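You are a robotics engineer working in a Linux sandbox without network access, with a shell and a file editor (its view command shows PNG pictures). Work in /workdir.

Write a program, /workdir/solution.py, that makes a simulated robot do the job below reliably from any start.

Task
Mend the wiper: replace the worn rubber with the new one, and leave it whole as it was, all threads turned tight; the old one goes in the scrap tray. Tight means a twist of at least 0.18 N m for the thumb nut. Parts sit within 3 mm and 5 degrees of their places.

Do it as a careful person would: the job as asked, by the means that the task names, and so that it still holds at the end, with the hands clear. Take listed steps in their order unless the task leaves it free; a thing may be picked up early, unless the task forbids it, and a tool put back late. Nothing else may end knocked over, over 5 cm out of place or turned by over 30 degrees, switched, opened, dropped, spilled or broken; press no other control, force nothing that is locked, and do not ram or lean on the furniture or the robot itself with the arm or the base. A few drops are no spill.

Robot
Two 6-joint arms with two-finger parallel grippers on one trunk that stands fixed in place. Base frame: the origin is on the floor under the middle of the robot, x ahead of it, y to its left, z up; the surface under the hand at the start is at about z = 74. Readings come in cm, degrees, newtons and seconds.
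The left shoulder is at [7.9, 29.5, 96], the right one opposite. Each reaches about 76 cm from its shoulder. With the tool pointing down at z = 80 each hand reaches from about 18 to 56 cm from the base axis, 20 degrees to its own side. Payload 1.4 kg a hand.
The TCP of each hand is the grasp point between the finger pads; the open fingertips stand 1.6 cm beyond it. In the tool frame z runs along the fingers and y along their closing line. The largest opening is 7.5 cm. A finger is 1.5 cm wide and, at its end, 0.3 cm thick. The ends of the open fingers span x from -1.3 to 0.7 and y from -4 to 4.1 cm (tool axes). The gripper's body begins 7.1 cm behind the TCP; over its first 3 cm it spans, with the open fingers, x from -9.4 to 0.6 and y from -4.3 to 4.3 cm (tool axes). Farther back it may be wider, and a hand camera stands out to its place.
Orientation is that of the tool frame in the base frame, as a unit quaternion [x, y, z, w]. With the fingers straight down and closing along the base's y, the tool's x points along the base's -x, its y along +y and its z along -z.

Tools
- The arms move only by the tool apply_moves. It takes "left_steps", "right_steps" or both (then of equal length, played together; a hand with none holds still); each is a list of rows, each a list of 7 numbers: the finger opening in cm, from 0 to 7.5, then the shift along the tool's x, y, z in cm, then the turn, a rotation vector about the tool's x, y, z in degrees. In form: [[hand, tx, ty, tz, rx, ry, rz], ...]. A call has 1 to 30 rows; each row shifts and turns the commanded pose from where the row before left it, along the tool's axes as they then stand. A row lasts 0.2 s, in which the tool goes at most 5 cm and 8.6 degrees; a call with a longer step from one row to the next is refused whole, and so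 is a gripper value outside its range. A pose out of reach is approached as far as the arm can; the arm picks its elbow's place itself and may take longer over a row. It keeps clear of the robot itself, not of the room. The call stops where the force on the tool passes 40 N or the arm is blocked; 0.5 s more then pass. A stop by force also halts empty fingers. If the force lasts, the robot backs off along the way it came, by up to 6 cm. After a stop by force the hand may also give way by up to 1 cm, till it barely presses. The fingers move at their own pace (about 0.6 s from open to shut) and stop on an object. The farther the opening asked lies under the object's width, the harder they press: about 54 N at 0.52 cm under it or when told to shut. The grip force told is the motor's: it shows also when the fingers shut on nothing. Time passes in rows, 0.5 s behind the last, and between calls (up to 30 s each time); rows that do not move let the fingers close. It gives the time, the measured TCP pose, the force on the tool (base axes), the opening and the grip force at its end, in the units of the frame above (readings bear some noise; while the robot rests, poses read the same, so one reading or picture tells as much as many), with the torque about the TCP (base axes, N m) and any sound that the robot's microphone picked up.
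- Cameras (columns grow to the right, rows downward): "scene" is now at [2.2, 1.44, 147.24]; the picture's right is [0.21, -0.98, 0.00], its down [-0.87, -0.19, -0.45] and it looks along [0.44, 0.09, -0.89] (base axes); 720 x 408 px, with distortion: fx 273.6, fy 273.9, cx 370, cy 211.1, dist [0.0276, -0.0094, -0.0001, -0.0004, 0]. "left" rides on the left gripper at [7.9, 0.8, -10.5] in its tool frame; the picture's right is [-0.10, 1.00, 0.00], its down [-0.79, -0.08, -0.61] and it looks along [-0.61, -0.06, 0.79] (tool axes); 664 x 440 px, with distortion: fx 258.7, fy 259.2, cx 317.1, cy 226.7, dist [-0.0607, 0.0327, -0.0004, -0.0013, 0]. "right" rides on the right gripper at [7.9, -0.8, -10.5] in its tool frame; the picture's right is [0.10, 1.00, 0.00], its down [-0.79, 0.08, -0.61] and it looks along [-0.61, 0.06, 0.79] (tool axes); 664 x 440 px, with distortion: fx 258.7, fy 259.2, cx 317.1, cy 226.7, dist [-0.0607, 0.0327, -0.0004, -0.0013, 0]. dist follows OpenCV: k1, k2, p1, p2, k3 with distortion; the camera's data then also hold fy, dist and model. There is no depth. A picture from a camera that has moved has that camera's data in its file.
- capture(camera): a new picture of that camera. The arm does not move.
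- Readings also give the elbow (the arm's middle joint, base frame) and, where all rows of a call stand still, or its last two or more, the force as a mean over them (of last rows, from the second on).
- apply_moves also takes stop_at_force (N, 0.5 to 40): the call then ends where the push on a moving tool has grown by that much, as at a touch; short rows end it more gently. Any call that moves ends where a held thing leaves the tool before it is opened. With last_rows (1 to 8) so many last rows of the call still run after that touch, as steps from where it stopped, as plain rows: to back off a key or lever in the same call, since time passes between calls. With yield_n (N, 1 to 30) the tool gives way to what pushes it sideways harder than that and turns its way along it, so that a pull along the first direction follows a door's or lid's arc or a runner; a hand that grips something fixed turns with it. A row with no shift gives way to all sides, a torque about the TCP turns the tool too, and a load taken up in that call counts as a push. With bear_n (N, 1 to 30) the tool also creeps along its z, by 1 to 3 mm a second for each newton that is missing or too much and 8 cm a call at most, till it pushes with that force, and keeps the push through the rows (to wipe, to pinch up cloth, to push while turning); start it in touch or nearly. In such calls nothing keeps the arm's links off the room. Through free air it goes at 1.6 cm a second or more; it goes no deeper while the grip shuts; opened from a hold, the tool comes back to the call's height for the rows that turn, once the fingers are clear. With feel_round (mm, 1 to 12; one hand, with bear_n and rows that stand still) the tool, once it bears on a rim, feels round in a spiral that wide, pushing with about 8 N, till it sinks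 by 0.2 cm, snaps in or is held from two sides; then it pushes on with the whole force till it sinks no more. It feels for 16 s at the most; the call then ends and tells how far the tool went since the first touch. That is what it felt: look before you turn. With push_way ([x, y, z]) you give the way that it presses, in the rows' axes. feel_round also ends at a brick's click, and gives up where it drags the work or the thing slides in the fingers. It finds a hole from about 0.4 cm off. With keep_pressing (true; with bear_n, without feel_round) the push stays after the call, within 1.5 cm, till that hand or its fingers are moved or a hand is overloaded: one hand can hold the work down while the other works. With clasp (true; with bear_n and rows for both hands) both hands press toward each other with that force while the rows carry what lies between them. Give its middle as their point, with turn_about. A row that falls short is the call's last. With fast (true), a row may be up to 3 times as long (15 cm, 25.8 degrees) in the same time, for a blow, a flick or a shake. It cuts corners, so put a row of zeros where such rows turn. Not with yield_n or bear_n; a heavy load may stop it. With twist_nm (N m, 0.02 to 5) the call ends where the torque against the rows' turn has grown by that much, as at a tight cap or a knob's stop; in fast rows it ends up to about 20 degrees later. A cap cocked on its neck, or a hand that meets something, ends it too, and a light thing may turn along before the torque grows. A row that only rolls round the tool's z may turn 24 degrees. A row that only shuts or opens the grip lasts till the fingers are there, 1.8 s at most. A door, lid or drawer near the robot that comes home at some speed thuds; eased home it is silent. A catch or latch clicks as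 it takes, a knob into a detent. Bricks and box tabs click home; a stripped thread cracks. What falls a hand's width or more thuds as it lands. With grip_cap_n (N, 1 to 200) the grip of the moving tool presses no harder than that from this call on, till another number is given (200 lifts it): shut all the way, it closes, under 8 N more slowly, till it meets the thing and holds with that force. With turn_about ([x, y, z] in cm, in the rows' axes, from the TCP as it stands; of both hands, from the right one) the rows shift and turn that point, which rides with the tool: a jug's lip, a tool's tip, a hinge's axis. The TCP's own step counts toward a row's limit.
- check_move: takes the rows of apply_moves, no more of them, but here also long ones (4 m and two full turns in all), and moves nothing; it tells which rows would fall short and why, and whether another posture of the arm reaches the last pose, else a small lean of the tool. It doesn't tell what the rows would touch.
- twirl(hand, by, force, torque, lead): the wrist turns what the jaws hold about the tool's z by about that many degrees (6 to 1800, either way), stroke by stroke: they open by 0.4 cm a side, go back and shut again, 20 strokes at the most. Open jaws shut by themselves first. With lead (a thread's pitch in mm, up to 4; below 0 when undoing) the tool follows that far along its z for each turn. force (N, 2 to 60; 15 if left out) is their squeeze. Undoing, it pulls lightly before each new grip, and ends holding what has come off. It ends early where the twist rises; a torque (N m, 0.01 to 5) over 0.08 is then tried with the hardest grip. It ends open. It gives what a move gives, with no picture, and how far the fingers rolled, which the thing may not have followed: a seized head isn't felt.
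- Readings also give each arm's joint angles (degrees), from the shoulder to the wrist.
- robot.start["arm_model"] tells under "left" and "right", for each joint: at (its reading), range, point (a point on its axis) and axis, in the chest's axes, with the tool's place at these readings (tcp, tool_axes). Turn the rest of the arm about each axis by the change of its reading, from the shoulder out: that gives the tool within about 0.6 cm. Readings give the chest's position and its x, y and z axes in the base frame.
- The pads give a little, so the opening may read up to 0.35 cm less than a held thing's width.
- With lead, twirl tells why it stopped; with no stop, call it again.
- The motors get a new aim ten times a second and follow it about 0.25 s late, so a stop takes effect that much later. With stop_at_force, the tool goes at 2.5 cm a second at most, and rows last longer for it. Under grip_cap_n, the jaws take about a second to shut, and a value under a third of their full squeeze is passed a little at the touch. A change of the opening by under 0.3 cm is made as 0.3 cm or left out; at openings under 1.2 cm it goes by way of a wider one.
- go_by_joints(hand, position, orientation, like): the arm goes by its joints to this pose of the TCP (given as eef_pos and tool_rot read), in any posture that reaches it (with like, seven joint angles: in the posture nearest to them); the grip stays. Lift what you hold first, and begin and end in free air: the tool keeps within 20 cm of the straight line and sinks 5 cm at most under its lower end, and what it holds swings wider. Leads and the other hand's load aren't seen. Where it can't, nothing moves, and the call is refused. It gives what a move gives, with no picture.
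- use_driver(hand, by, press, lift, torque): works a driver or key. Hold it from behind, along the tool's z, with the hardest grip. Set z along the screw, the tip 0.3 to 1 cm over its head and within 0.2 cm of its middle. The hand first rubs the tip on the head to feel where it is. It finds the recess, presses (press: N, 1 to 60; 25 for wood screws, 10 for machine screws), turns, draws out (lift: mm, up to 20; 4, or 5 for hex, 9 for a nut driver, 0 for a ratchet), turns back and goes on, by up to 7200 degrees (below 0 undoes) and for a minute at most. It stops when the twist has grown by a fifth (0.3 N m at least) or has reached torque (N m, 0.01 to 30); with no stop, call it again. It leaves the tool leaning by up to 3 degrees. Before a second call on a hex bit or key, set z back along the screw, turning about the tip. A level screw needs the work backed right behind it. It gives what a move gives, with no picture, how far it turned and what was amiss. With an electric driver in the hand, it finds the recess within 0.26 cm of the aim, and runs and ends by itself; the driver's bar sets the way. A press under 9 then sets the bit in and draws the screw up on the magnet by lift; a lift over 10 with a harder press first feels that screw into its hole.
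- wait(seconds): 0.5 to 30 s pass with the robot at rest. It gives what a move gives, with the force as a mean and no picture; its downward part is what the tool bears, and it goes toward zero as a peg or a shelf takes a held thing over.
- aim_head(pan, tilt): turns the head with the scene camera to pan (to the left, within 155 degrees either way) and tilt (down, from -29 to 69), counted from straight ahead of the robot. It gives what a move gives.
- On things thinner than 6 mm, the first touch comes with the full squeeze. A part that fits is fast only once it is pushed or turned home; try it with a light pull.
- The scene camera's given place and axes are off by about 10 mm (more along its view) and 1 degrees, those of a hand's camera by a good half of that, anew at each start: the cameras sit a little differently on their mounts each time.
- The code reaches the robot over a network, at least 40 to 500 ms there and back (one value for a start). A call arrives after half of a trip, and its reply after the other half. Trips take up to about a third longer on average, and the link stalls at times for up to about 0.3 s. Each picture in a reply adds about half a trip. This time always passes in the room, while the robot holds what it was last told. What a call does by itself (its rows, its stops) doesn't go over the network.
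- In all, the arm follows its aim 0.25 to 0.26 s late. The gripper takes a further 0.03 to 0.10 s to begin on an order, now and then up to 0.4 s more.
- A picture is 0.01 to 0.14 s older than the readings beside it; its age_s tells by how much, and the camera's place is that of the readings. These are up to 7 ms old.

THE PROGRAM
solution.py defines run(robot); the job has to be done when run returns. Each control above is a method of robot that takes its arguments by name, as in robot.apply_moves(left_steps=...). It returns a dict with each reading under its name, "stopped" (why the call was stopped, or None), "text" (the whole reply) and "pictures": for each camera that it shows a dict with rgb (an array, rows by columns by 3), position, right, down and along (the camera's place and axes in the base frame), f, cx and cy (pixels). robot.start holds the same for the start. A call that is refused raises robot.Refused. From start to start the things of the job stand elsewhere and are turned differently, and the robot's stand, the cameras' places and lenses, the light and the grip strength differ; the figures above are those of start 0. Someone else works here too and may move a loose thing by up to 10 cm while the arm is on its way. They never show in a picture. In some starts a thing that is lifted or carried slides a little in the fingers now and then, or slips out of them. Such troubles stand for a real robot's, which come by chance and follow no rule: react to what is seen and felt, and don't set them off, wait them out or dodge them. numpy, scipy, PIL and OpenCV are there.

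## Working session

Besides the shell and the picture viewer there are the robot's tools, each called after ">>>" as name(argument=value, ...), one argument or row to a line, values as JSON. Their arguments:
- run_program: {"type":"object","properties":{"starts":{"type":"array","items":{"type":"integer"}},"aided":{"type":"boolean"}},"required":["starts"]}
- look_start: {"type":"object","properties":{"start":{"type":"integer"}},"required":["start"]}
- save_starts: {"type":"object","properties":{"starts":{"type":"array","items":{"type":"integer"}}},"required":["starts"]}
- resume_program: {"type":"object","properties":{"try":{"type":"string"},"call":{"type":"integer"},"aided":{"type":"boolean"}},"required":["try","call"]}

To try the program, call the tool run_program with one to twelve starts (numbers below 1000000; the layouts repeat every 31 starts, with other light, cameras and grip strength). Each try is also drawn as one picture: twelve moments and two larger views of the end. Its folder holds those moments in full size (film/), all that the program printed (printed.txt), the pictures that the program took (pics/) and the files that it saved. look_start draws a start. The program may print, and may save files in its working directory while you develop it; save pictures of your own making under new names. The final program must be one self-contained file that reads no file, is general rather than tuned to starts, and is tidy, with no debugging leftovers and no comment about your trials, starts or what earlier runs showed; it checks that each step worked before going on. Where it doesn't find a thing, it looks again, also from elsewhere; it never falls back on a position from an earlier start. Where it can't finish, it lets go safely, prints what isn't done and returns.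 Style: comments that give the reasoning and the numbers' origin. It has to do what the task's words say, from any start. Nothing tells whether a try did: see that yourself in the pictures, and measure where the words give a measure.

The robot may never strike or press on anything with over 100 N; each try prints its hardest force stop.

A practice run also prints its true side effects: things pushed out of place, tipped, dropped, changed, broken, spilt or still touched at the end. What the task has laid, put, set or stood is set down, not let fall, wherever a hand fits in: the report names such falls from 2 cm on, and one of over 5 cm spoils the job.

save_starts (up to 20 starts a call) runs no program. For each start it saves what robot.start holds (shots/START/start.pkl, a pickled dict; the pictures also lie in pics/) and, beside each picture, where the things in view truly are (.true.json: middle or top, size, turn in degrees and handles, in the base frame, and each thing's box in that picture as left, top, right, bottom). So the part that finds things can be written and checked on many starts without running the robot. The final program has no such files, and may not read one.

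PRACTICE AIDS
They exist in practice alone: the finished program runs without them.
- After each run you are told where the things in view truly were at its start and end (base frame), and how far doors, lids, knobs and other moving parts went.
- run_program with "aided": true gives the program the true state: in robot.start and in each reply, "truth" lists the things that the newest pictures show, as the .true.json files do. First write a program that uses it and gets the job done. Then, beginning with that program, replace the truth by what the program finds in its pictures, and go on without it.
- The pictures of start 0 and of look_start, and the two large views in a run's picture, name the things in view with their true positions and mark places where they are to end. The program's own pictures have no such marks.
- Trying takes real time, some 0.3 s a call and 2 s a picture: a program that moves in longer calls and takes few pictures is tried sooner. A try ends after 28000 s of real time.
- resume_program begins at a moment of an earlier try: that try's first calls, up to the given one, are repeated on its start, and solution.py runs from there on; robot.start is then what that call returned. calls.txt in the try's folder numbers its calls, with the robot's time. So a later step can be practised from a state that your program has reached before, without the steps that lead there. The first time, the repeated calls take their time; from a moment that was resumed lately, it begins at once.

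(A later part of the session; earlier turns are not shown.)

```bash
cd /workdir && cat src/p4_job.py
```

```text
# ---------------------------------------------------------------------------------------------
# The job
# ---------------------------------------------------------------------------------------------

CARRY = 4.7         # loads and fingertips travel this high: just over the nuts, the tallest things
STROKE = 105        # a stroke rolls from -105 to 105; the last joint ends at 118
PITCH = 0.1         # of the studs' thread
THREAD = 6.3 * 360  # from a seated nut to a free one
NUT_GRIP = 2.0      # TCP over a nut's foot: the fingertips then stay 0.4 cm over the bar
NUT_OPEN = 4.4
ELBOWS = (48, 28)   # the least bend of the elbow: as wished, and if nothing else reaches

# How far a thing may lie from its guessed pose (shift and turn): before the arm has learnt its
# offsets, after that, and when it was seen from close by a moment ago.
LOOSE, FAIR, CLOSE = (2, 2, 1.5, 4, 4, 6), (1.5, 1.5, 0.5, 1, 1, 5), (1, 1, 0.15, 0.4, 0.4, 3)


def grasps(box, low, opening, most_lean, most_offset):
    """Ways to take a long box across its width, plainest first, as tool poses in its frame.

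    The lowest point of the fingers comes to the height `low`. Pitch and an offset along the box
    gain reach at no risk; a lean twists the thing, so it comes last.
    """
    ways = itertools.product(np.arange(-most_offset, most_offset + 1, 2), range(-30, 21, 10),
                             range(-most_lean, most_lean + 1, 3), (0, 180))
    for offset, pitch, lean, yaw in sorted(ways, key=lambda w: abs(w[0]) / 2 + abs(w[1]) / 10 + abs(w[2])):
        lift = 0.6 * abs(np.sin(np.radians(pitch))) + opening / 2 * abs(np.sin(np.radians(lean)))
        yield down((offset, box.mean(0)[1], low + lift), yaw, pitch, lean) @ shift(z=-FINGERTIP)


class Job:
    def __init__(self, robot):
        self.robot = robot
        self.left, self.right = Arm(robot, "left"), Arm(robot, "right")
        self.worn, self.new = Rubber("worn rubber", "orange", ORANGE), Rubber("new rubber", "green", GREEN)
        self.wiper, self.bar, self.tray = Wiper(self.worn), Bar(), Tray()
        self.board = Thing("board", BOARD, "wood or green")
        self.nuts = {u: Nut() for u in STUDS}
        self.head_error = np.zeros(3)
        self.table_edge = self.first_place = None

    def steps(self):
        steps = [("find the things", self.get_ready), ("bring the wiper near", self.bring_wiper)]
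        steps += [(f"take off the {self.arm_for(u).name} nut", lambda u=u: self.take_off_nut(u))
                  for u in STUDS[::-1]]
        steps += [("take off the clamp bar", self.take_off_bar),
                  ("put the worn rubber in the tray", self.scrap_worn_rubber),
                  ("fetch the new rubber", lambda: self.fetch(self.right, self.new)),
                  ("fit the new rubber", lambda: self.fit_strip(self.right, self.new)),
                  ("fetch the bar", lambda: self.fetch(self.left, self.bar)),
                  ("fit the bar", lambda: self.fit_strip(self.left, self.bar))]
        return steps

    def arm_for(self, u):
        """At the work place the wiper's x points to the robot's right."""
        return self.left if u < 0 else self.right

    def others(self, thing):
        things = [self.wiper, self.tray, self.board, self.new, self.worn, self.bar, *self.nuts.values()]
        return [other for other in things if other is not thing and other.pose is not None]

    # --- getting about ---

    def travel(self, arm, goal, low=FINGERTIP, load=False):
        """Up until what hangs `low` under the TCP clears everything, over, and down to the goal."""
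        if not arm.anchored:
            arm.anchor()
        here, height = arm.pose, TABLE + CARRY + low + (0 if load else 1.5)
        over = [raised(T, max(0, height - T[2, 3])) for T in (here, goal)]
        if load:
            # Friction would let a plain move sag by a centimetre, and the load is carried low.
            arm.glide(over[0], 0.8, rest=False)
            arm.follow(arm.way(arm.q, over[1], 2.0, 10), rest=False)
            arm.glide(goal, 0.8)
        else:
            arm.move(*over, goal)

    def park(self, arm):
        """Out to its own side, clear of the other arm and of the head's view."""
        if not arm.parked:
            self.travel(arm, down((26, 34 * arm.side, 93), 15 * arm.side))
            arm.parked = True

    def use(self, arm):
        self.park(self.right if arm is self.left else self.left)
        arm.parked = False
        return arm

    def viewpoint(self, arm, target, height, swing=0):
        """A tool pose with the camera this high over the target, which shows ahead of the fingers."""
        yaw = arm.bearing(target) + swing
        for pitch in range(0, -50, -10):
            back = height * np.tan(np.radians(20 - pitch))
            T = down(apply(lying(target, yaw), (-back, 0, height)), yaw, pitch) @ shift(*-arm.mount[:3, 3])
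            if arm.reaches(T):
                return T
        return None

    # --- finding things ---

    def survey(self, *things):
        """Find the things with the head's camera, to within 2 or 3 cm."""
        for arm in (self.left, self.right):
            self.park(arm)
        missing = list(things)
        for pan in (0, 25, -25):
            self.robot.aim_head(pan=pan, tilt=62)
            view = View(self.robot.capture(camera="scene")["pictures"]["scene"])
            view.camera = shift(*self.head_error) @ view.camera
            if self.table_edge is None:
                self.table_edge = Plan(view, 0).near_edge()
            for thing in list(missing):
                score, place, yaw = Plan(view, thing.face).search(thing.patches, range(-180, 180, 6))
                note('survey', thing.name, '%.2f' % score, np.array(place), yaw)
                if score > 0.3:
                    thing.pose = thing.on_table(place, yaw)
                    missing.remove(thing)
            if not missing:
                return
        raise Stuck(f"the {missing[0].name} is nowhere to be seen")

    def sight(self, arm, thing, spread=FAIR, search=True):
        """Look from where the hand is and update the thing's pose. Returns the fit, or None."""
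        view, guesses = arm.look(), [levelled(thing.pose)]
        if search and not thing.patches:
            guesses.append(scan(view, thing.shape, guesses[0], 4, 5))
        elif search:
            plan, yaw = Plan(view, thing.face), yaw_of(thing.pose)
            for yaws in (yaw + np.arange(-9, 10, 3), yaw + np.arange(-180, 180, 6)):
                score, place, found = plan.search(thing.patches, yaws, thing.pose[:2, 3])
                pose = lying((*place, thing.pose[2, 3]), found)
                guesses += [pose, thing.reversed(pose)]
                if score > 0.45:
                    break
        fit = max((Fit([view], thing.shape, guess, spread) for guess in guesses), key=lambda f: f.merit)
        note('sight', thing.name, gap(thing.pose, fit.pose), '%.2f %d' % (fit.share, fit.count))
        if fit.share < 0.55:
            return None
        thing.pose = fit.pose
        return fit

    def find(self, arm, thing, spread=FAIR):
        """Go and look at a thing: where it was, then from other sides, then with the head."""
        for _ in range(2):
            for height, swing in ((21, 0), (28, 40), (28, -40)):
                T = self.viewpoint(arm, thing.middle, height, swing)
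                if T is not None:
                    self.travel(self.use(arm), T)
                    if self.sight(arm, thing, spread):
                        return
            self.survey(thing)
        raise Stuck(f"the {arm.name} hand cannot find the {thing.name}")

    def calibrate(self, arm, poses):
        """Learn the arm's joint offsets: seen from any pose, the wiper has to lie at one place,
        flat on the table."""
        sightings, start = [], lying((*self.wiper.pose[:2, 3], TABLE), yaw_of(self.wiper.pose))
        x = np.r_[arm.offsets, arm.rise, np.zeros(3)]

        def wiper(x):
            return moved(start, np.r_[x[7:9], 0, 0, 0, x[9]])

        def misfit(x):
            # The wrist's readings are the least sure; the table's height is good to a few mm.
            errors = [weight @ to_vector(inverse(raised(arm.chain(q + x[:6])[0], x[6]) @ seen) @ wiper(x))
                      for q, seen, weight in sightings]
            return np.concatenate(errors + [x[:7] / [1, 1.5, 2, 3, 3, 3, 0.3]])

        for T in poses:
            self.travel(arm, T)
            arm.relax()
            fit = self.sight(arm, self.wiper, LOOSE)
            if fit:
                # Besides the fit's own error, the links bend by some tenths of a mm and a degree.
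                spread = np.linalg.inv(fit.certainty) + np.diag([0.04, 0.04, 0.04, 0.3, 0.3, 0.15]) ** 2
                sightings.append((arm.q, inverse(arm.pose) @ fit.pose,
                                  np.linalg.cholesky(np.linalg.inv(spread)).T))
                x = least_squares(misfit, x, loss="soft_l1").x
                arm.offsets, arm.rise, self.wiper.pose = x[:6], x[6], wiper(x)
        note('cal', x, np.std([gap(wiper(x), arm.fk(q) @ seen) for q, seen, _ in sightings], 0))
        if len(sightings) < len(poses) / 2:
            raise Stuck(f"the {arm.name} hand's camera does not make out the wiper")

    def free_place(self, thing, wish, yaw, room, suits):
        """The pose nearest to the wish with this much room round it, of those that suit."""
        places = list(itertools.product(np.arange(22, 43), wish[1] + np.arange(-14, 15)))
        poses = [thing.on_table(p, yaw) for p in places]
        corners = list(itertools.product(*thing.box.T))
        free = np.minimum(clearance(thing.box, poses, self.others(thing)),
                          [apply(pose, corners)[:, 0].min() - self.table_edge for pose in poses])
        cost = np.linalg.norm(np.array(places) - wish, axis=1) + 10 * np.maximum(0, room - free)
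        for k in np.argsort(cost):
            if free[k] > 0.5 and suits(poses[k]):
                return poses[k]
        raise Stuck(f"there is no room for the {thing.name}")

    # --- taking and putting ---

    def take(self, arm, thing, grasp, opening, width, force, seen_as=None):
        """Take hold of a thing by this grasp. Returns whether the jaws closed on that width."""
        seen_as = seen_as or thing
        arm.opening = opening
        for height, spread in ((6.0, FAIR), (2.0, FAIR)):
            goal = raised(seen_as.pose @ grasp, height)
            if height > 5:
                self.travel(arm, goal)
            else:
                arm.glide(goal, 0.8)
            if not self.sight(arm, seen_as, spread, search=height > 5):
                return False
        goal = seen_as.pose @ grasp
        arm.glide(goal)
        arm.settle(goal, (0.15, 0.15, 0.08, 1.2, 1.2, 1.2))
        arm.grip(force)
        note('took', thing.name, arm.width, gap(goal, arm.pose))
        if abs(arm.width - width) < 0.45:
            arm.held = inverse(arm.pose) @ seen_as.pose
            return True
        self.let_go(arm, opening)
        return False

    def let_go(self, arm, opening):
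        arm.relax()
        arm.open(opening)
        arm.held = None
        arm.glide(raised(arm.pose, 3.0), 0.8)

    def check_load(self, arm, thing):
        """See how the thing sits in the fingers now; it may have slid."""
        guess = arm.pose @ arm.held
        fit = Fit([arm.look()], thing.gripped(arm.width), guess, (0.5, 0.2, 0.3, 2, 4, 2))
        note('load', thing.name, to_vector(inverse(guess) @ fit.pose), '%.2f %d' % (fit.share, fit.count))
        if fit.share > 0.5:
            arm.held = inverse(arm.pose) @ fit.pose

    def carry(self, arm, thing, pose):
        low = arm.pose[2, 3] - apply(arm.pose @ arm.held, list(itertools.product(*thing.box.T)))[:, 2].min()
        self.travel(arm, pose @ inverse(arm.held), low, load=True)

    def put(self, arm, thing, pose, opening):
        """Set the load down at this pose. Aiming 4 mm too deep presses it on with about 3 N."""
        self.carry(arm, thing, raised(pose, 1.0))
        self.check_load(arm, thing)
        arm.glide(raised(pose @ inverse(arm.held), -0.4), rest=False)
        note('put', thing.name, gap(pose, arm.pose @ arm.held))
        thing.pose = thing.on_table((arm.pose @ arm.held)[:3, 3], yaw_of(arm.pose @ arm.held))
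        thing.pose[2, 3] = pose[2, 3]
        self.let_go(arm, opening)

    # --- the steps ---

    def get_ready(self):
        for arm in (self.left, self.right):
            self.park(arm)
            fits = [fit_mount(arm.picture(), arm.mount, arm.width)]
            for yaw in (60, -30):       # dark things behind the fingers hide their outline
                if fits[-1][1] < 0.88:
                    arm.move(down(arm.pose[:3, 3], yaw * arm.side))
                    arm.parked = False
                    fits.append(fit_mount(arm.picture(), arm.mount, arm.width))
            arm.mount = max(fits, key=lambda fit: fit[1])[0]
            note('mount', [round(f[1], 2) for f in fits])
        self.survey(self.wiper, self.tray, self.new, self.board)
        note('edge', self.table_edge)

    def plan_slide(self, goal):
        """An arm, a grasp on the grip and a way that slide the wiper to the goal past the others."""
        start, t = self.wiper.pose, np.linspace(0, 1, 21)
        change, swing = goal[:3, 3] - start[:3, 3], wrap(yaw_of(goal) - yaw_of(start))
        ways = []
        for early, bend in itertools.product((1, 0.4, 2.5), (0, -4, 4)):
            ways.append([lying(start[:3, 3] + s * change + [0, bend * np.sin(np.pi * s), 0],
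                               yaw_of(start) + s ** early * swing) for s in t])
        way = min(ways, key=lambda w: np.maximum(0, 1.5 - clearance(WHOLE, w, self.others(self.wiper))).sum())
        arms = sorted((self.left, self.right), key=lambda arm: np.linalg.norm(start[:2, 3] - arm.base))
        for elbow, grasp, arm in itertools.product(ELBOWS, grasps(GRIP, 1.1, 6.2, 12, 6), arms):
            poses = [raised(way[0] @ grasp, 6)] + [pose @ grasp for pose in way[::4]]
            if all(arm.reaches(T, elbow) for T in poses):
                if np.abs(np.diff([arm.posture(T)[ROLL] for T in poses])).max() < 90:
                    return arm, grasp, way
        raise Stuck("the wiper is out of reach")

    def slide_wiper(self, goal):
        for _ in range(3):
            arm, grasp, way = self.plan_slide(goal)
            note('slide', arm.name, to_vector(grasp))
            self.use(arm)
            if self.take(arm, self.wiper, grasp, 6.2, GRIP[1, 1] - GRIP[0, 1], 30):
                way = [raised(pose, self.wiper.pose[2, 3] - pose[2, 3]) for pose in way]
                arm.follow([pose @ inverse(arm.held) for pose in way[1:]])
                self.wiper.pose = levelled(arm.pose @ arm.held)
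                self.let_go(arm, 6.2)
            self.find(arm, self.wiper)
            error = gap(self.wiper.pose, goal)
            note('slid', error); truth('wiper', 'scrap t', 'spare', 'new')
            if np.linalg.norm(error[:2]) < 3 and abs(error[5]) < 10:
                return
        raise Stuck("the wiper does not slide to its place")

    def bring_wiper(self):
        """Slide the wiper to where both hands can work on it with the fingers straight down."""
        told = self.wiper.middle
        arm = min((self.left, self.right), key=lambda arm: np.linalg.norm(told[:2] - arm.base))
        self.find(arm, self.wiper, LOOSE)
        poses = [self.viewpoint(arm, self.wiper.middle, 19, swing) for swing in (-45, 45, 0)]
        self.calibrate(arm, [T for T in poses if T is not None])
        self.first_place = self.wiper.pose
        # The hand sees better than the head, unless the wiper has been moved since.
        error = (self.wiper.middle - told) * [1, 1, 0]
        note('head error', error)
        if np.linalg.norm(error) < 4:
            self.head_error = error
            self.table_edge += error[0]
            for thing in self.others(self.wiper):
                thing.pose = shift(*error) @ thing.pose
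        self.slide_wiper(self.free_place(self.wiper, (31, 0), -90, 2.0, lambda pose: True))

    def learn_work_place(self, arm, u):
        """Calibrate the arm in the postures that it will work in."""
        self.find(arm, self.wiper, LOOSE)
        poses = []
        for x, z, roll, pitch in ((u, 12, 0, 10), (u, 7, -100, 0), (u, 7, -35, 0), (u, 7, 35, 0),
                                  (u, 7, 100, 0), (0, 8, 50, -12), (0, 8, -50, -12), (0, 7, -40, 0)):
            p = apply(levelled(self.wiper.pose), (x, 0, z))
            poses.append(down(p, arm.yaw_at_roll(p, roll, pitch), pitch))
        self.calibrate(arm, poses)

    def track_wiper(self, arm):
        """Follow the small shifts that the work gives the wiper."""
        self.wiper.pose = lying((*self.wiper.pose[:2, 3], TABLE), yaw_of(self.wiper.pose))
        if not (self.sight(arm, self.wiper, CLOSE, search=False) or self.sight(arm, self.wiper, CLOSE)):
            return False
        self.wiper.pose = levelled(self.wiper.pose)
        return True

    def over_stud(self, u, height, yaw):
        return down(apply(self.wiper.pose, (u, 0, height)), yaw)

    def stroke_ends(self, arm, u):
        p = apply(self.wiper.pose, (u, 0, 5))
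        return sorted(arm.yaw_at_roll(p, roll) for roll in (-STROKE, STROKE))

    def grip_nut(self, arm, u, end, force, extra=0.0):
        """Take the nut on its stud, at the first (0) or second (1) end of a stroke."""
        height = BAR[1, 2] + self.wiper.nuts[u] + NUT_GRIP + extra
        for _ in range(3):
            goal = self.over_stud(u, height, self.stroke_ends(arm, u)[end])
            if np.linalg.norm(gap(arm.pose, goal)[:3]) > 1:
                arm.opening = NUT_OPEN
                self.travel(arm, raised(goal, 3))
                if not self.track_wiper(arm):
                    self.find(arm, self.wiper)
                    continue
                goal = self.over_stud(u, height, self.stroke_ends(arm, u)[end])
            arm.follow(arm.way(arm.q, goal, 0.5, 15))
            if self.track_wiper(arm):
                goal = self.over_stud(u, height, yaw_of(goal))
                arm.settle(goal, (0.12, 0.12, 0.15, 1.2, 1.2, 3))
                arm.grip(force)
                if 2.1 < arm.width < 2.7:
                    return
                arm.open(NUT_OPEN)
            self.find(arm, self.wiper)
        raise Stuck(f"the {arm.name} hand cannot get hold of its nut")

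    def turn_nut(self, arm, u, angle, press, rest=True):
        """Turn the held nut (above 0 undoes), rising or sinking with its thread."""
        n = int(np.ceil(abs(angle) / 11))
        height, yaw = arm.nut_height, arm.nut_yaw
        rise = PITCH * angle / 360
        arm.follow([self.over_stud(u, height + rise * t, yaw + angle * t) for t in np.arange(1, n + 1) / n],
                   press, rest)
        self.wiper.nuts[u] = float(np.clip(self.wiper.nuts[u] + rise, 0, PITCH * THREAD / 360))

    def take_off_nut(self, u):
        arm, nut = self.use(self.arm_for(u)), self.nuts[u]
        self.learn_work_place(arm, u)
        turned = 0
        while turned < THREAD + 60:
            if turned:
                arm.open(NUT_OPEN)
            # Breaking it loose may take a firm grip, and a push that holds the wiper on the table.
            self.grip_nut(arm, u, 0, 25 if turned else FULL_GRIP, 0 if turned else 0.2)
            first, last = self.stroke_ends(arm, u)
            arm.nut_height, arm.nut_yaw = BAR[1, 2] + self.wiper.nuts[u] + NUT_GRIP + (0 if turned else .2), first
            self.turn_nut(arm, u, last - first, 2 if turned else 12)
            turned += last - first
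        arm.held = inverse(arm.pose) @ self.wiper.pose @ shift(u, 0, BAR[1, 2] + self.wiper.nuts.pop(u))
        arm.glide(raised(arm.pose, 1.6))
        self.check_load(arm, nut)
        self.track_wiper(arm); truth('wiper', 'thumb')
        place = self.free_place(nut, (28, 17 * arm.side), 0, 3.5, lambda pose: True)
        place = lying(place[:3, 3], arm.bearing(place[:2, 3]) + yaw_of(arm.pose @ arm.held) - yaw_of(arm.pose))
        self.put(arm, nut, place, NUT_OPEN)
        self.find(arm, nut); truth('wiper', 'thumb')

    def take_off_bar(self):
        arm = self.use(self.left)
        self.find(arm, self.wiper)
        grasp = next(g for g in grasps(BAR, BAR[0, 2] + 0.2, 4.2, 0, 0) if arm.reaches(self.wiper.pose @ g))
        self.take(arm, self.bar, grasp, 4.2, 2.2, FULL_GRIP, self.wiper)
        arm.glide(raised(arm.pose, 2.8))
        self.wiper.bar = False
        self.check_load(arm, self.bar); truth('wiper', 'clamp')
        place = self.free_place(self.bar, (33, 28), -90, 2.5, lambda pose: arm.reaches(pose @ inverse(arm.held)))
        self.put(arm, self.bar, place, 4.2)
        self.find(arm, self.bar); truth('wiper', 'clamp')

    def scrap_worn_rubber(self):
        arm = self.use(self.left)
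        self.find(arm, self.tray)
        self.find(arm, self.wiper)
        floor = self.tray.pose @ shift(0, -RUBBER.mean(0)[1], TRAY_FLOOR - RUBBER[0, 2])
        grasp, place = next((g, p) for g in grasps(RUBBER, RUBBER[0, 2] + 0.2, 6.2, 0, 4)
                            for p in (floor, self.worn.reversed(floor))
                            if arm.reaches(self.wiper.pose @ g) and arm.reaches(p @ g, 35))
        note('grasp', to_vector(grasp))
        self.take(arm, self.worn, grasp, 6.2, 4.5, FULL_GRIP, self.wiper)
        arm.glide(raised(arm.pose, 3.7))
        self.wiper.rubber = None
        self.check_load(arm, self.worn); truth('wiper', 'worn')
        self.put(arm, self.worn, place, 5.6)
        self.find(arm, self.worn); truth('wiper', 'worn', 'scrap')

    def fitting_grasp(self, arm, thing):
        """Square across the middle, with the fingertips level with the underside."""
        yaw = 180 if arm is self.right else 0
        return down((0, thing.box.mean(0)[1], thing.box[0, 2] + FINGERTIP), yaw)

    def take_loose(self, arm, thing, grasp, within):
        """Take a thing that lies free, with the fingertips down on what it lies on."""
        width = np.ptp(thing.box[:, 1])
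        arm.opening = opening = width + 2
        self.travel(arm, raised(thing.pose @ grasp, 6))
        if not self.sight(arm, thing):
            return False
        arm.glide(raised(thing.pose @ grasp, 2), 0.8)
        if not self.sight(arm, thing):
            return False
        goal = thing.pose @ grasp
        arm.glide(raised(goal, HOVER))
        arm.land(np.eye(4), goal, within)
        note('landed', gap(goal, arm.pose))
        arm.grip()
        note('took', thing.name, arm.width, gap(goal, arm.pose))
        if abs(arm.width - width) < 0.45:
            arm.held = inverse(arm.pose) @ raised(thing.pose, arm.pose[2, 3] - (thing.pose @ grasp)[2, 3])
            return True
        self.let_go(arm, opening)
        return False

    def pick_up(self, arm, thing):
        """Take a loose thing as it is to be fitted. If it lies too far off or turned for that,
        first take it as it can be reached and lay it down near the hand."""
        fitting = self.fitting_grasp(arm, thing)

        def suits(pose, grasp=fitting, elbow=48):
            return arm.reaches(pose @ grasp, elbow) and arm.reaches(raised(pose @ grasp, 6), elbow)

        for _ in range(6):
            self.find(self.use(arm), thing)
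            if thing is self.bar and not suits(levelled(thing.pose)):
                thing.pose = thing.reversed(thing.pose)
            if suits(levelled(thing.pose)):
                if self.take_loose(arm, thing, fitting, (0.15, 0.15, 0.2, 1, 1, 1.5)):
                    arm.glide(raised(arm.pose, 1.5))
                    self.check_load(arm, thing); truth('wiper', thing.name[:4])
                    return
                continue
            places = [self.free_place(thing, (31, 27 * arm.side), -90 + turned, 2.0, suits) for turned in (0, 30 * arm.side, -30 * arm.side)]
            grasp, place = next(((grasp, place) for elbow in ELBOWS for grasp in grasps(thing.box, thing.box[0, 2], 6.5, 9, 8)
                                 if suits(thing.pose, grasp, elbow) for place in places if suits(place, grasp)), (None, None))
            note('stage', to_vector(grasp), to_vector(place))
            if self.take_loose(arm, thing, grasp, (0.4, 0.4, 0.3, 2, 2, 3)):
                arm.glide(raised(arm.pose, 1.5))
                self.check_load(arm, thing); truth('wiper', thing.name[:4])
                self.put(arm, thing, place, np.ptp(thing.box[:, 1]) + 2)
        raise Stuck(f"the {thing.name} cannot be picked up")

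    def fetch(self, arm, thing):
        self.find(self.use(arm), self.wiper)
        self.pick_up(arm, thing)

    def look_past(self, arm, thing):
        self.wiper.pose = lying((*self.wiper.pose[:2, 3], TABLE), yaw_of(self.wiper.pose))
        over = STUD_TOP - thing.box[0, 2]
        aside = shift(3 * -arm.side, -thing.box[1, 1] - 3, over + 0.8)
        self.carry(arm, thing, self.wiper.pose @ aside)
        for k in range(2):
            arm.relax()
            self.check_load(arm, thing)
            view = arm.look()
            view.hide(arm.pose @ arm.held, thing.box)
            fit = Fit([view], self.wiper.shape, scan(view, self.wiper.shape, self.wiper.pose, 1, 3), (1, 1, .1, .3, .3, 3), (3, 2, 2, 1.5))
            note('handle', gap(self.wiper.pose, fit.pose), '%.2f %d' % (fit.share, fit.count)); truth('wiper', thing.name[:4])
            if fit.share < 0.55:
                raise Stuck('handle')
            self.wiper.pose = lying((*fit.pose[:2, 3], TABLE), yaw_of(fit.pose))
            if k == 0:
                arm.glide(self.wiper.pose @ aside @ inverse(arm.held))

    def fit_strip(self, arm, thing):
        self.look_past(arm, thing)
        over = STUD_TOP - thing.box[0, 2]
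        goal = raised(self.wiper.pose, over)
        arm.glide(raised(goal, 0.8) @ inverse(arm.held))
        rest = arm.land(arm.held, goal, (0.04, 0.04, 0.2, 1, 0.6, 0.25))
        note('landed', '%.2f' % rest, gap(goal, arm.pose @ arm.held))
        self.check_load(arm, thing); truth('wiper', thing.name[:4])
        if rest > -0.35:
            raise Stuck('missed')
        seat = arm.pose @ arm.held
        arm.glide(raised(self.wiper.pose, -0.3) @ inverse(arm.held), 0.25, rest=False)
        note('seated', gap(self.wiper.pose, arm.pose @ arm.held))
        self.let_go(arm, np.ptp(thing.box[:, 1]) + 1.5)
        thing.pose = None
        if thing is self.bar:
            self.wiper.bar = True
        else:
            self.wiper.rubber = thing
        self.find(arm, self.wiper); truth('wiper', thing.name[:4])
```

```bash
cd /workdir && cat dev/harness.py dev/build.py dev/a2.py dev/ed.py dev/mont.py dev/draw.py dev/off.py; ls; ls -d tries/* 2>/dev/null | tail -5
```

```text
import pickle,copy,traceback,os
np.set_printoptions(suppress=True,precision=2,linewidth=200)
class Spy:
    def __init__(s,r,n=0): s.r=r;s.start=r.start;s.n=n;s.Refused=r.Refused;s.last=r.start;s.truth=None;s.t=0
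    def __getattr__(s,k):
        if k.startswith('__'): raise AttributeError(k)
        f=getattr(s.r,k)
        def g(**a):
            try: r=f(**a)
            except s.Refused as e: print('   > refused',k,str(e)[:200]);s.n+=0;raise
            s.n+=1;s.last=r;s.t=r.get('time_s',s.t)
            if r.get('truth'): s.truth=r['truth']['things'] if isinstance(r['truth'],dict) else r['truth']
            t=[l for l in r['text'].split('\n') if not l.startswith(('left_','right_','chest','head','time','left joints','right joints','stops so far'))]
            if k not in('capture','check_move') and any(t): print('   >',s.n,k,' / '.join(t)[:200])
            return r
        return g
SPY=None;LOG=[]
def note(*a): print('%d|%.0f'%(SPY.n,SPY.t),*a)
def truth(*names):
    print('   T',*['%s %s y%.0f t%s'%(x['name'][:5],x['centre'],x['yaw'],x['tilt']) for x in SPY.truth or [] if x['name'].startswith(names) and 'centre' in x],sep='; ')
_look=Arm.look
def look(arm):
    v=_look(arm);LOG.append(dict(n=SPY.n,stage=SPY.stage,arm=arm.name,q=arm.q.copy(),offsets=arm.offsets.copy(),mount=arm.mount.copy(),width=arm.width,pic=SPY.last['pictures'][arm.name],camera=v.camera,truth=SPY.last.get('truth')));return v
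Arm.look=look
class Pick(pickle.Pickler):
    def persistent_id(s,o):
        if isinstance(o,Spy): return 'spy'
        if isinstance(o,type) and o.__module__==Arm.__module__: return o.__name__
class Unpick(pickle.Unpickler):
    def persistent_load(s,i): return SPY if i=='spy' else globals()[i]
def devrun(robot,first=None,last=None,ckpt=None,after=None):
    global SPY
    SPY=Spy(robot);SPY.stage=''
    if ckpt: SPY.n,job=Unpick(open('/workdir/runs/%s/ck_%s.pkl'%(ckpt,first),'rb')).load()
    else: job=Job(SPY)
    for a in(job.left,job.right):
        if hasattr(a,'table'): a.rise=TABLE-a.table;del a.table
        a.hand_length=np.linalg.norm(a.home[:3,3]-a.points[3])
    on=first is None
    try:
        for i,(text,f) in enumerate(job.steps()):
            on=on or i==first
            if not on: continue
            if last is not None and i>last: break
            SPY.stage=i;Pick(open('ck_%d.pkl'%i,'wb')).dump((SPY.n,job));note('==',i,text);f()
        else: i+=1
        Pick(open('ck_%d.pkl'%i,'wb')).dump((SPY.n,job));note('== end',i);SPY.stage='x'
        if after: exec(open('/workdir/dev/'+after).read(),dict(globals(),job=job,robot=SPY))
    except Exception as e:
        note('FAILED',repr(e),' < '.join('%s:%d'%(f.name,f.lineno) for f in traceback.extract_tb(e.__traceback__)[:0:-1]))
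    pickle.dump(LOG,open('log.pkl','wb'))
import glob,sys
src=''.join(open(f).read() for f in sorted(glob.glob('/workdir/src/p*.py')))
open('/workdir/dev/sol.py','w').write(src)
if len(sys.argv)>1:
    if sys.argv[1]=='final': open('/workdir/solution.py','w').write(src)
    else: open('/workdir/solution.py','w').write(src+"\n\nimport sys; sys.path.insert(0,'/workdir/dev')\n"+open('/workdir/dev/harness.py').read()+"\n\ndef run(robot):\n    devrun(robot,"+sys.argv[1]+")\n")
arm,thing=(job.right,job.new) if job.wiper.rubber is None else (job.left,job.bar)
job.look_past(arm,thing)
W=job.wiper.pose;over=STUD_TOP-thing.box[0,2]
arm.glide(raised(W,over+.8)@inverse(arm.held))
for du,dv,dy in((0,.5,0),(0,0,0),(.1,0,0),(-.1,0,0),(0,.1,0),(0,-.1,0),(.2,0,0),(-.2,0,0),(0,.2,0),(0,-.2,0),(0,.15,1.5),(0,-.15,1.5)):
    goal=W@shift(du,dv,over)@turn(z=dy);n=robot.n
    ok=arm.poise(arm.held,goal,HOVER,(0.04,0.04,0.2,1,.6,.25));n=robot.n-n
    r=arm.land(arm.held,goal,(1,1,1,5,5,5));e=to_vector(inverse(goal)@arm.pose@arm.held);h=arm.held;f=robot.last[arm.name+'_force'];m=robot.last[arm.name+'_moment']
    fit=Fit([arm.look()],thing.gripped(arm.width),arm.pose@h,(.5,.2,.3,2,4,2));t={x['name']:x for x in robot.truth}
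    print((du,dv,dy),ok,n,e,'slip',to_vector(inverse(arm.pose@h)@fit.pose)[[0,2,4]],f[2],m[:2],t['wiper handle']['centre'][:2],t[thing.name]['centre'],t[thing.name]['tilt'])
    arm.nod(HOVER-r+.1)
def sub(f,a,b,n=1):
    f=f if '/' in f else __import__('glob').glob('/workdir/src/'+f+'*')[0]
    s=open(f).read();assert s.count(a)>=1,('missing',a);assert n is None or s.count(a)==n,('count',s.count(a),a);open(f,'w').write(s.replace(a,b))
def between(f,a,b,new):
    f=f if '/' in f else __import__('glob').glob('/workdir/src/'+f+'*')[0]
    s=open(f).read();i=s.index(a);j=s.index(b,i+1) if b else len(s);open(f,'w').write(s[:i]+new+s[j:])
import sys,glob
from PIL import Image,ImageDraw
def mont(fs,out='/tmp/m.png',cols=3,crop=None,scale=1):
    ims=[Image.open(f).convert('RGB') for f in fs]
    if crop: ims=[i.crop(crop) for i in ims]
    if scale!=1: ims=[i.resize((int(i.width*scale),int(i.height*scale)),Image.LANCZOS) for i in ims]
    w=max(i.width for i in ims);h=max(i.height for i in ims)
    M=Image.new('RGB',(w*cols,h*((len(ims)+cols-1)//cols)))
    for k,(i,f) in enumerate(zip(ims,fs)):
        ImageDraw.Draw(i).text((2,2),f.split('/')[-1],fill=(255,255,0))
        M.paste(i,((k%cols)*w,(k//cols)*h))
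    M.save(out)
if __name__=='__main__':
    import argparse
    a=argparse.ArgumentParser();a.add_argument('f',nargs='+');a.add_argument('-c',type=int,default=3);a.add_argument('-s',type=float,default=1);a.add_argument('-r');a.add_argument('-o',default='/tmp/m.png')
    a=a.parse_args();mont(a.f,a.o,a.c,tuple(map(int,a.r.split(','))) if a.r else None,a.s)
import sys;sys.path.insert(0,'/workdir/dev')
from sol import *
import pickle
from PIL import Image
np.set_printoptions(suppress=True,precision=2,linewidth=200)
def view_of(l):
    v=View(l['pic'],l['camera']);v.usable&=~hand_outline(v,l['mount'],l['width']);return v
def overlay(view,pose,shape,f,s=2,crop=None,reach=2,more=()):
    im=cv2.resize(view.image.astype(np.uint8),None,fx=s,fy=s,interpolation=cv2.INTER_CUBIC)
    for pose,shape in [(pose,shape)]+list(more):
        e=shape((inverse(pose)@view.camera)[:3,3]);e=e[view.shows(view.pixels(pose,e[:,:3]))]
        if not len(e): continue
        uv,n=projected(view,pose,e);off,found=view.crossings(uv,n,reach,e[:,9:])
        for p,o,fd in zip(uv,off,found):
            c=(0,255,0) if fd and abs(o)<.4 else (255,255,0) if fd and abs(o)<.8 else (255,0,0) if fd else (255,0,255)
            cv2.circle(im,tuple(np.round(((p+.5)*s-.5)*8).astype(int)),9,c,-1,cv2.LINE_AA,3)
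    im=Image.fromarray(im)
    if crop: im=im.crop([int(c*s) for c in crop])
    im.save(f);return f
def truth_pose(l,name='wiper handle'):
    t=l['truth'];t=t['things'] if isinstance(t,dict) else t
    return [x for x in t if x['name']==name]
from draw import *
import sol
class Unpick(pickle.Unpickler):
    def persistent_load(s,i): return None if i=='spy' else getattr(sol,i)
def load(run,k):
    n,job=Unpick(open('/workdir/runs/%s/ck_%s.pkl'%(run,k),'rb')).load()
    for a in(job.left,job.right):
        if hasattr(a,'table'): a.rise=TABLE-a.table;del a.table
        a.hand_length=np.linalg.norm(a.home[:3,3]-a.points[3])
    return job
sol.note=lambda *a:None
sol.truth=lambda *a:None
dev
pics
runs
shots
solution.py
src
start0
```

```bash
cd /workdir && ls runs | tail -12; ls runs/043_start29; ls runs/043_start29/pics | tail -5; tail -30 runs/043_start29/printed.txt | cut -c1-220
```

```text
034_start6
034_start7
034_start9
035_start29
036_start29
037_start29
038_start29
039_start29
040_start29
041_start29
042_start29
043_start29
calls.txt
ck_6.pkl
ck_7.pkl
film
film.png
log.pkl
pics
printed.txt
solution.py
542_right.png
554_right.json
554_right.png
568_right.json
568_right.png
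361|634 load new rubber [-0.17 -0.05 -0.05  0.39 -0.08  0.53] 0.98 80
   T; wiper [33.6, 1.5, 75.8] y-91 t0; new r [60.3, -21.4, 75.2] y-46 t1; wiper [88.5, 7.5, 87.3] y-90 t0
365|642 load new rubber [ 0.02 -0.01 -0.04 -0.06  0.3  -0.06] 0.99 82
366|643 put new rubber [ 0.1   0.01 -0.18 -0.28  0.2   0.29]
371|650 sight new rubber [-0.1   0.07  0.    0.31  0.66 -0.11] 0.77 120
373|653 sight new rubber [ 0.18  0.07 -0.05 -0.28 -0.46  0.26] 1.00 131
375|655 sight new rubber [-0.04 -0.07 -0.02 -0.24  0.04 -0.13] 0.99 127
378|661 landed [-0.09 -0.09 -0.   -0.09  0.44 -0.5 ]
379|662 took new rubber 4.2 [-0.1  -0.11  0.   -0.08  0.48 -0.52]
381|664 load new rubber [ 0.1  -0.16 -0.05 -0.08 -0.15 -0.24] 0.94 84
   T; wiper [33.6, 1.5, 75.8] y-91 t0; new r [35.2, -30.5, 75.7] y-90 t1
381|664 == end 7
386|672 load new rubber [ 0.02  0.    0.02 -0.   -0.21 -0.03] 0.97 86
387|672 handle [ 0.07 -0.09 -0.01  0.01 -0.03 -0.2 ] 0.80 56
   T; wiper [33.6, 1.5, 75.8] y-91 t0; new r [25.3, -1.0, 78.9] y-91 t1
390|674 load new rubber [ 0.    0.    0.    0.11  0.01 -0.  ] 0.98 87
391|674 handle [ 0.02  0.   -0.    0.01 -0.03 -0.02] 0.90 63
   T; wiper [33.6, 1.5, 75.8] y-91 t0; new r [25.2, -1.0, 78.8] y-91 t1
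(0, 0.5, 0) True 5 [ 0.02  0.05  0.11  0.05  0.52 -0.16] slip [-0.01 -0.03  0.05] 2.8 [-0.15, -0.01] [33.6, 1.5] [30.2, 1.6, 78.2] 1
(0, 0, 0) True 6 [ 0.23 -0.1  -0.66 -0.22 -1.15  0.08] slip [-0.01 -0.03  0.14] -1.6 [0.02, -0.01] [33.5, 1.5] [29.6, 1.5, 77.3] 1
(0.1, 0, 0) True 4 [ 0.06 -0.13 -0.44 -0.07 -1.09  0.11] slip [-0.01 -0.04 -0.03] -1.1 [0.01, -0.02] [33.5, 1.5] [29.6, 1.5, 77.5] 1
(-0.1, 0, 0) True 4 [-0.07 -0.03  0.09 -0.24  0.23  0.06] slip [ 0.   -0.03 -0.1 ] 1.1 [-0.1, -0.05] [33.5, 1.6] [29.5, 1.9, 78.1] 1
(0, 0.1, 0) True 4 [ 0.15 -0.16 -0.54 -0.31 -0.85  0.07] slip [-0.01 -0.04 -0.1 ] -0.8 [0.04, 0.02] [33.5, 1.6] [29.5, 1.5, 77.4] 1
(0, -0.1, 0) False 10 [ 0.12 -0.15  0.02 -0.7  -0.35  0.05] slip [-0.01 -0.02 -0.12] 1.1 [0.11, -0.05] [33.5, 1.6] [29.4, 1.6, 78.1] 1
(0.2, 0, 0) False 10 [ 0.04 -0.07 -0.55 -0.4  -0.9   0.01] slip [-0.01 -0.03 -0.06] -0.9 [-0.01, -0.01] [33.5, 1.5] [29.5, 1.5, 77.4] 1
(-0.2, 0, 0) True 10 [-0.1   0.06  0.09 -0.35  0.41  0.01] slip [ 0.   -0.04 -0.24] 1.2 [-0.17, -0.01] [33.5, 1.6] [29.6, 2.0, 78.1] 1
(0, 0.2, 0) True 7 [-0.04 -0.04  0.02  0.11 -0.38  0.1 ] slip [-0.01 -0.04 -0.25] 2.0 [0.03, -0.02] [33.5, 1.6] [29.8, 1.7, 78.0] 0
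(0, -0.2, 0) False 10 [ 0.06 -0.01 -0.52  0.1  -1.36 -0.1 ] slip [-0.01 -0.04 -0.08] -1.1 [0.01, -0.01] [33.5, 1.6] [29.5, 1.7, 77.4] 1
(0, 0.15, 1.5) True 9 [-0.07 -0.07 -0.01  0.26 -0.92  0.14] slip [-0.01 -0.03 -0.22] 1.8 [-0.1, 0.03] [33.5, 1.6] [29.7, 1.7, 78.0] 1
(0, -0.15, 1.5) False 10 [-0.06  0.09  0.08 -0.43 -0.86 -0.01] slip [-0.01 -0.02  0.07] 2.3 [0.15, -0.04] [33.4, 1.6] [29.5, 1.8, 78.1] 1
```

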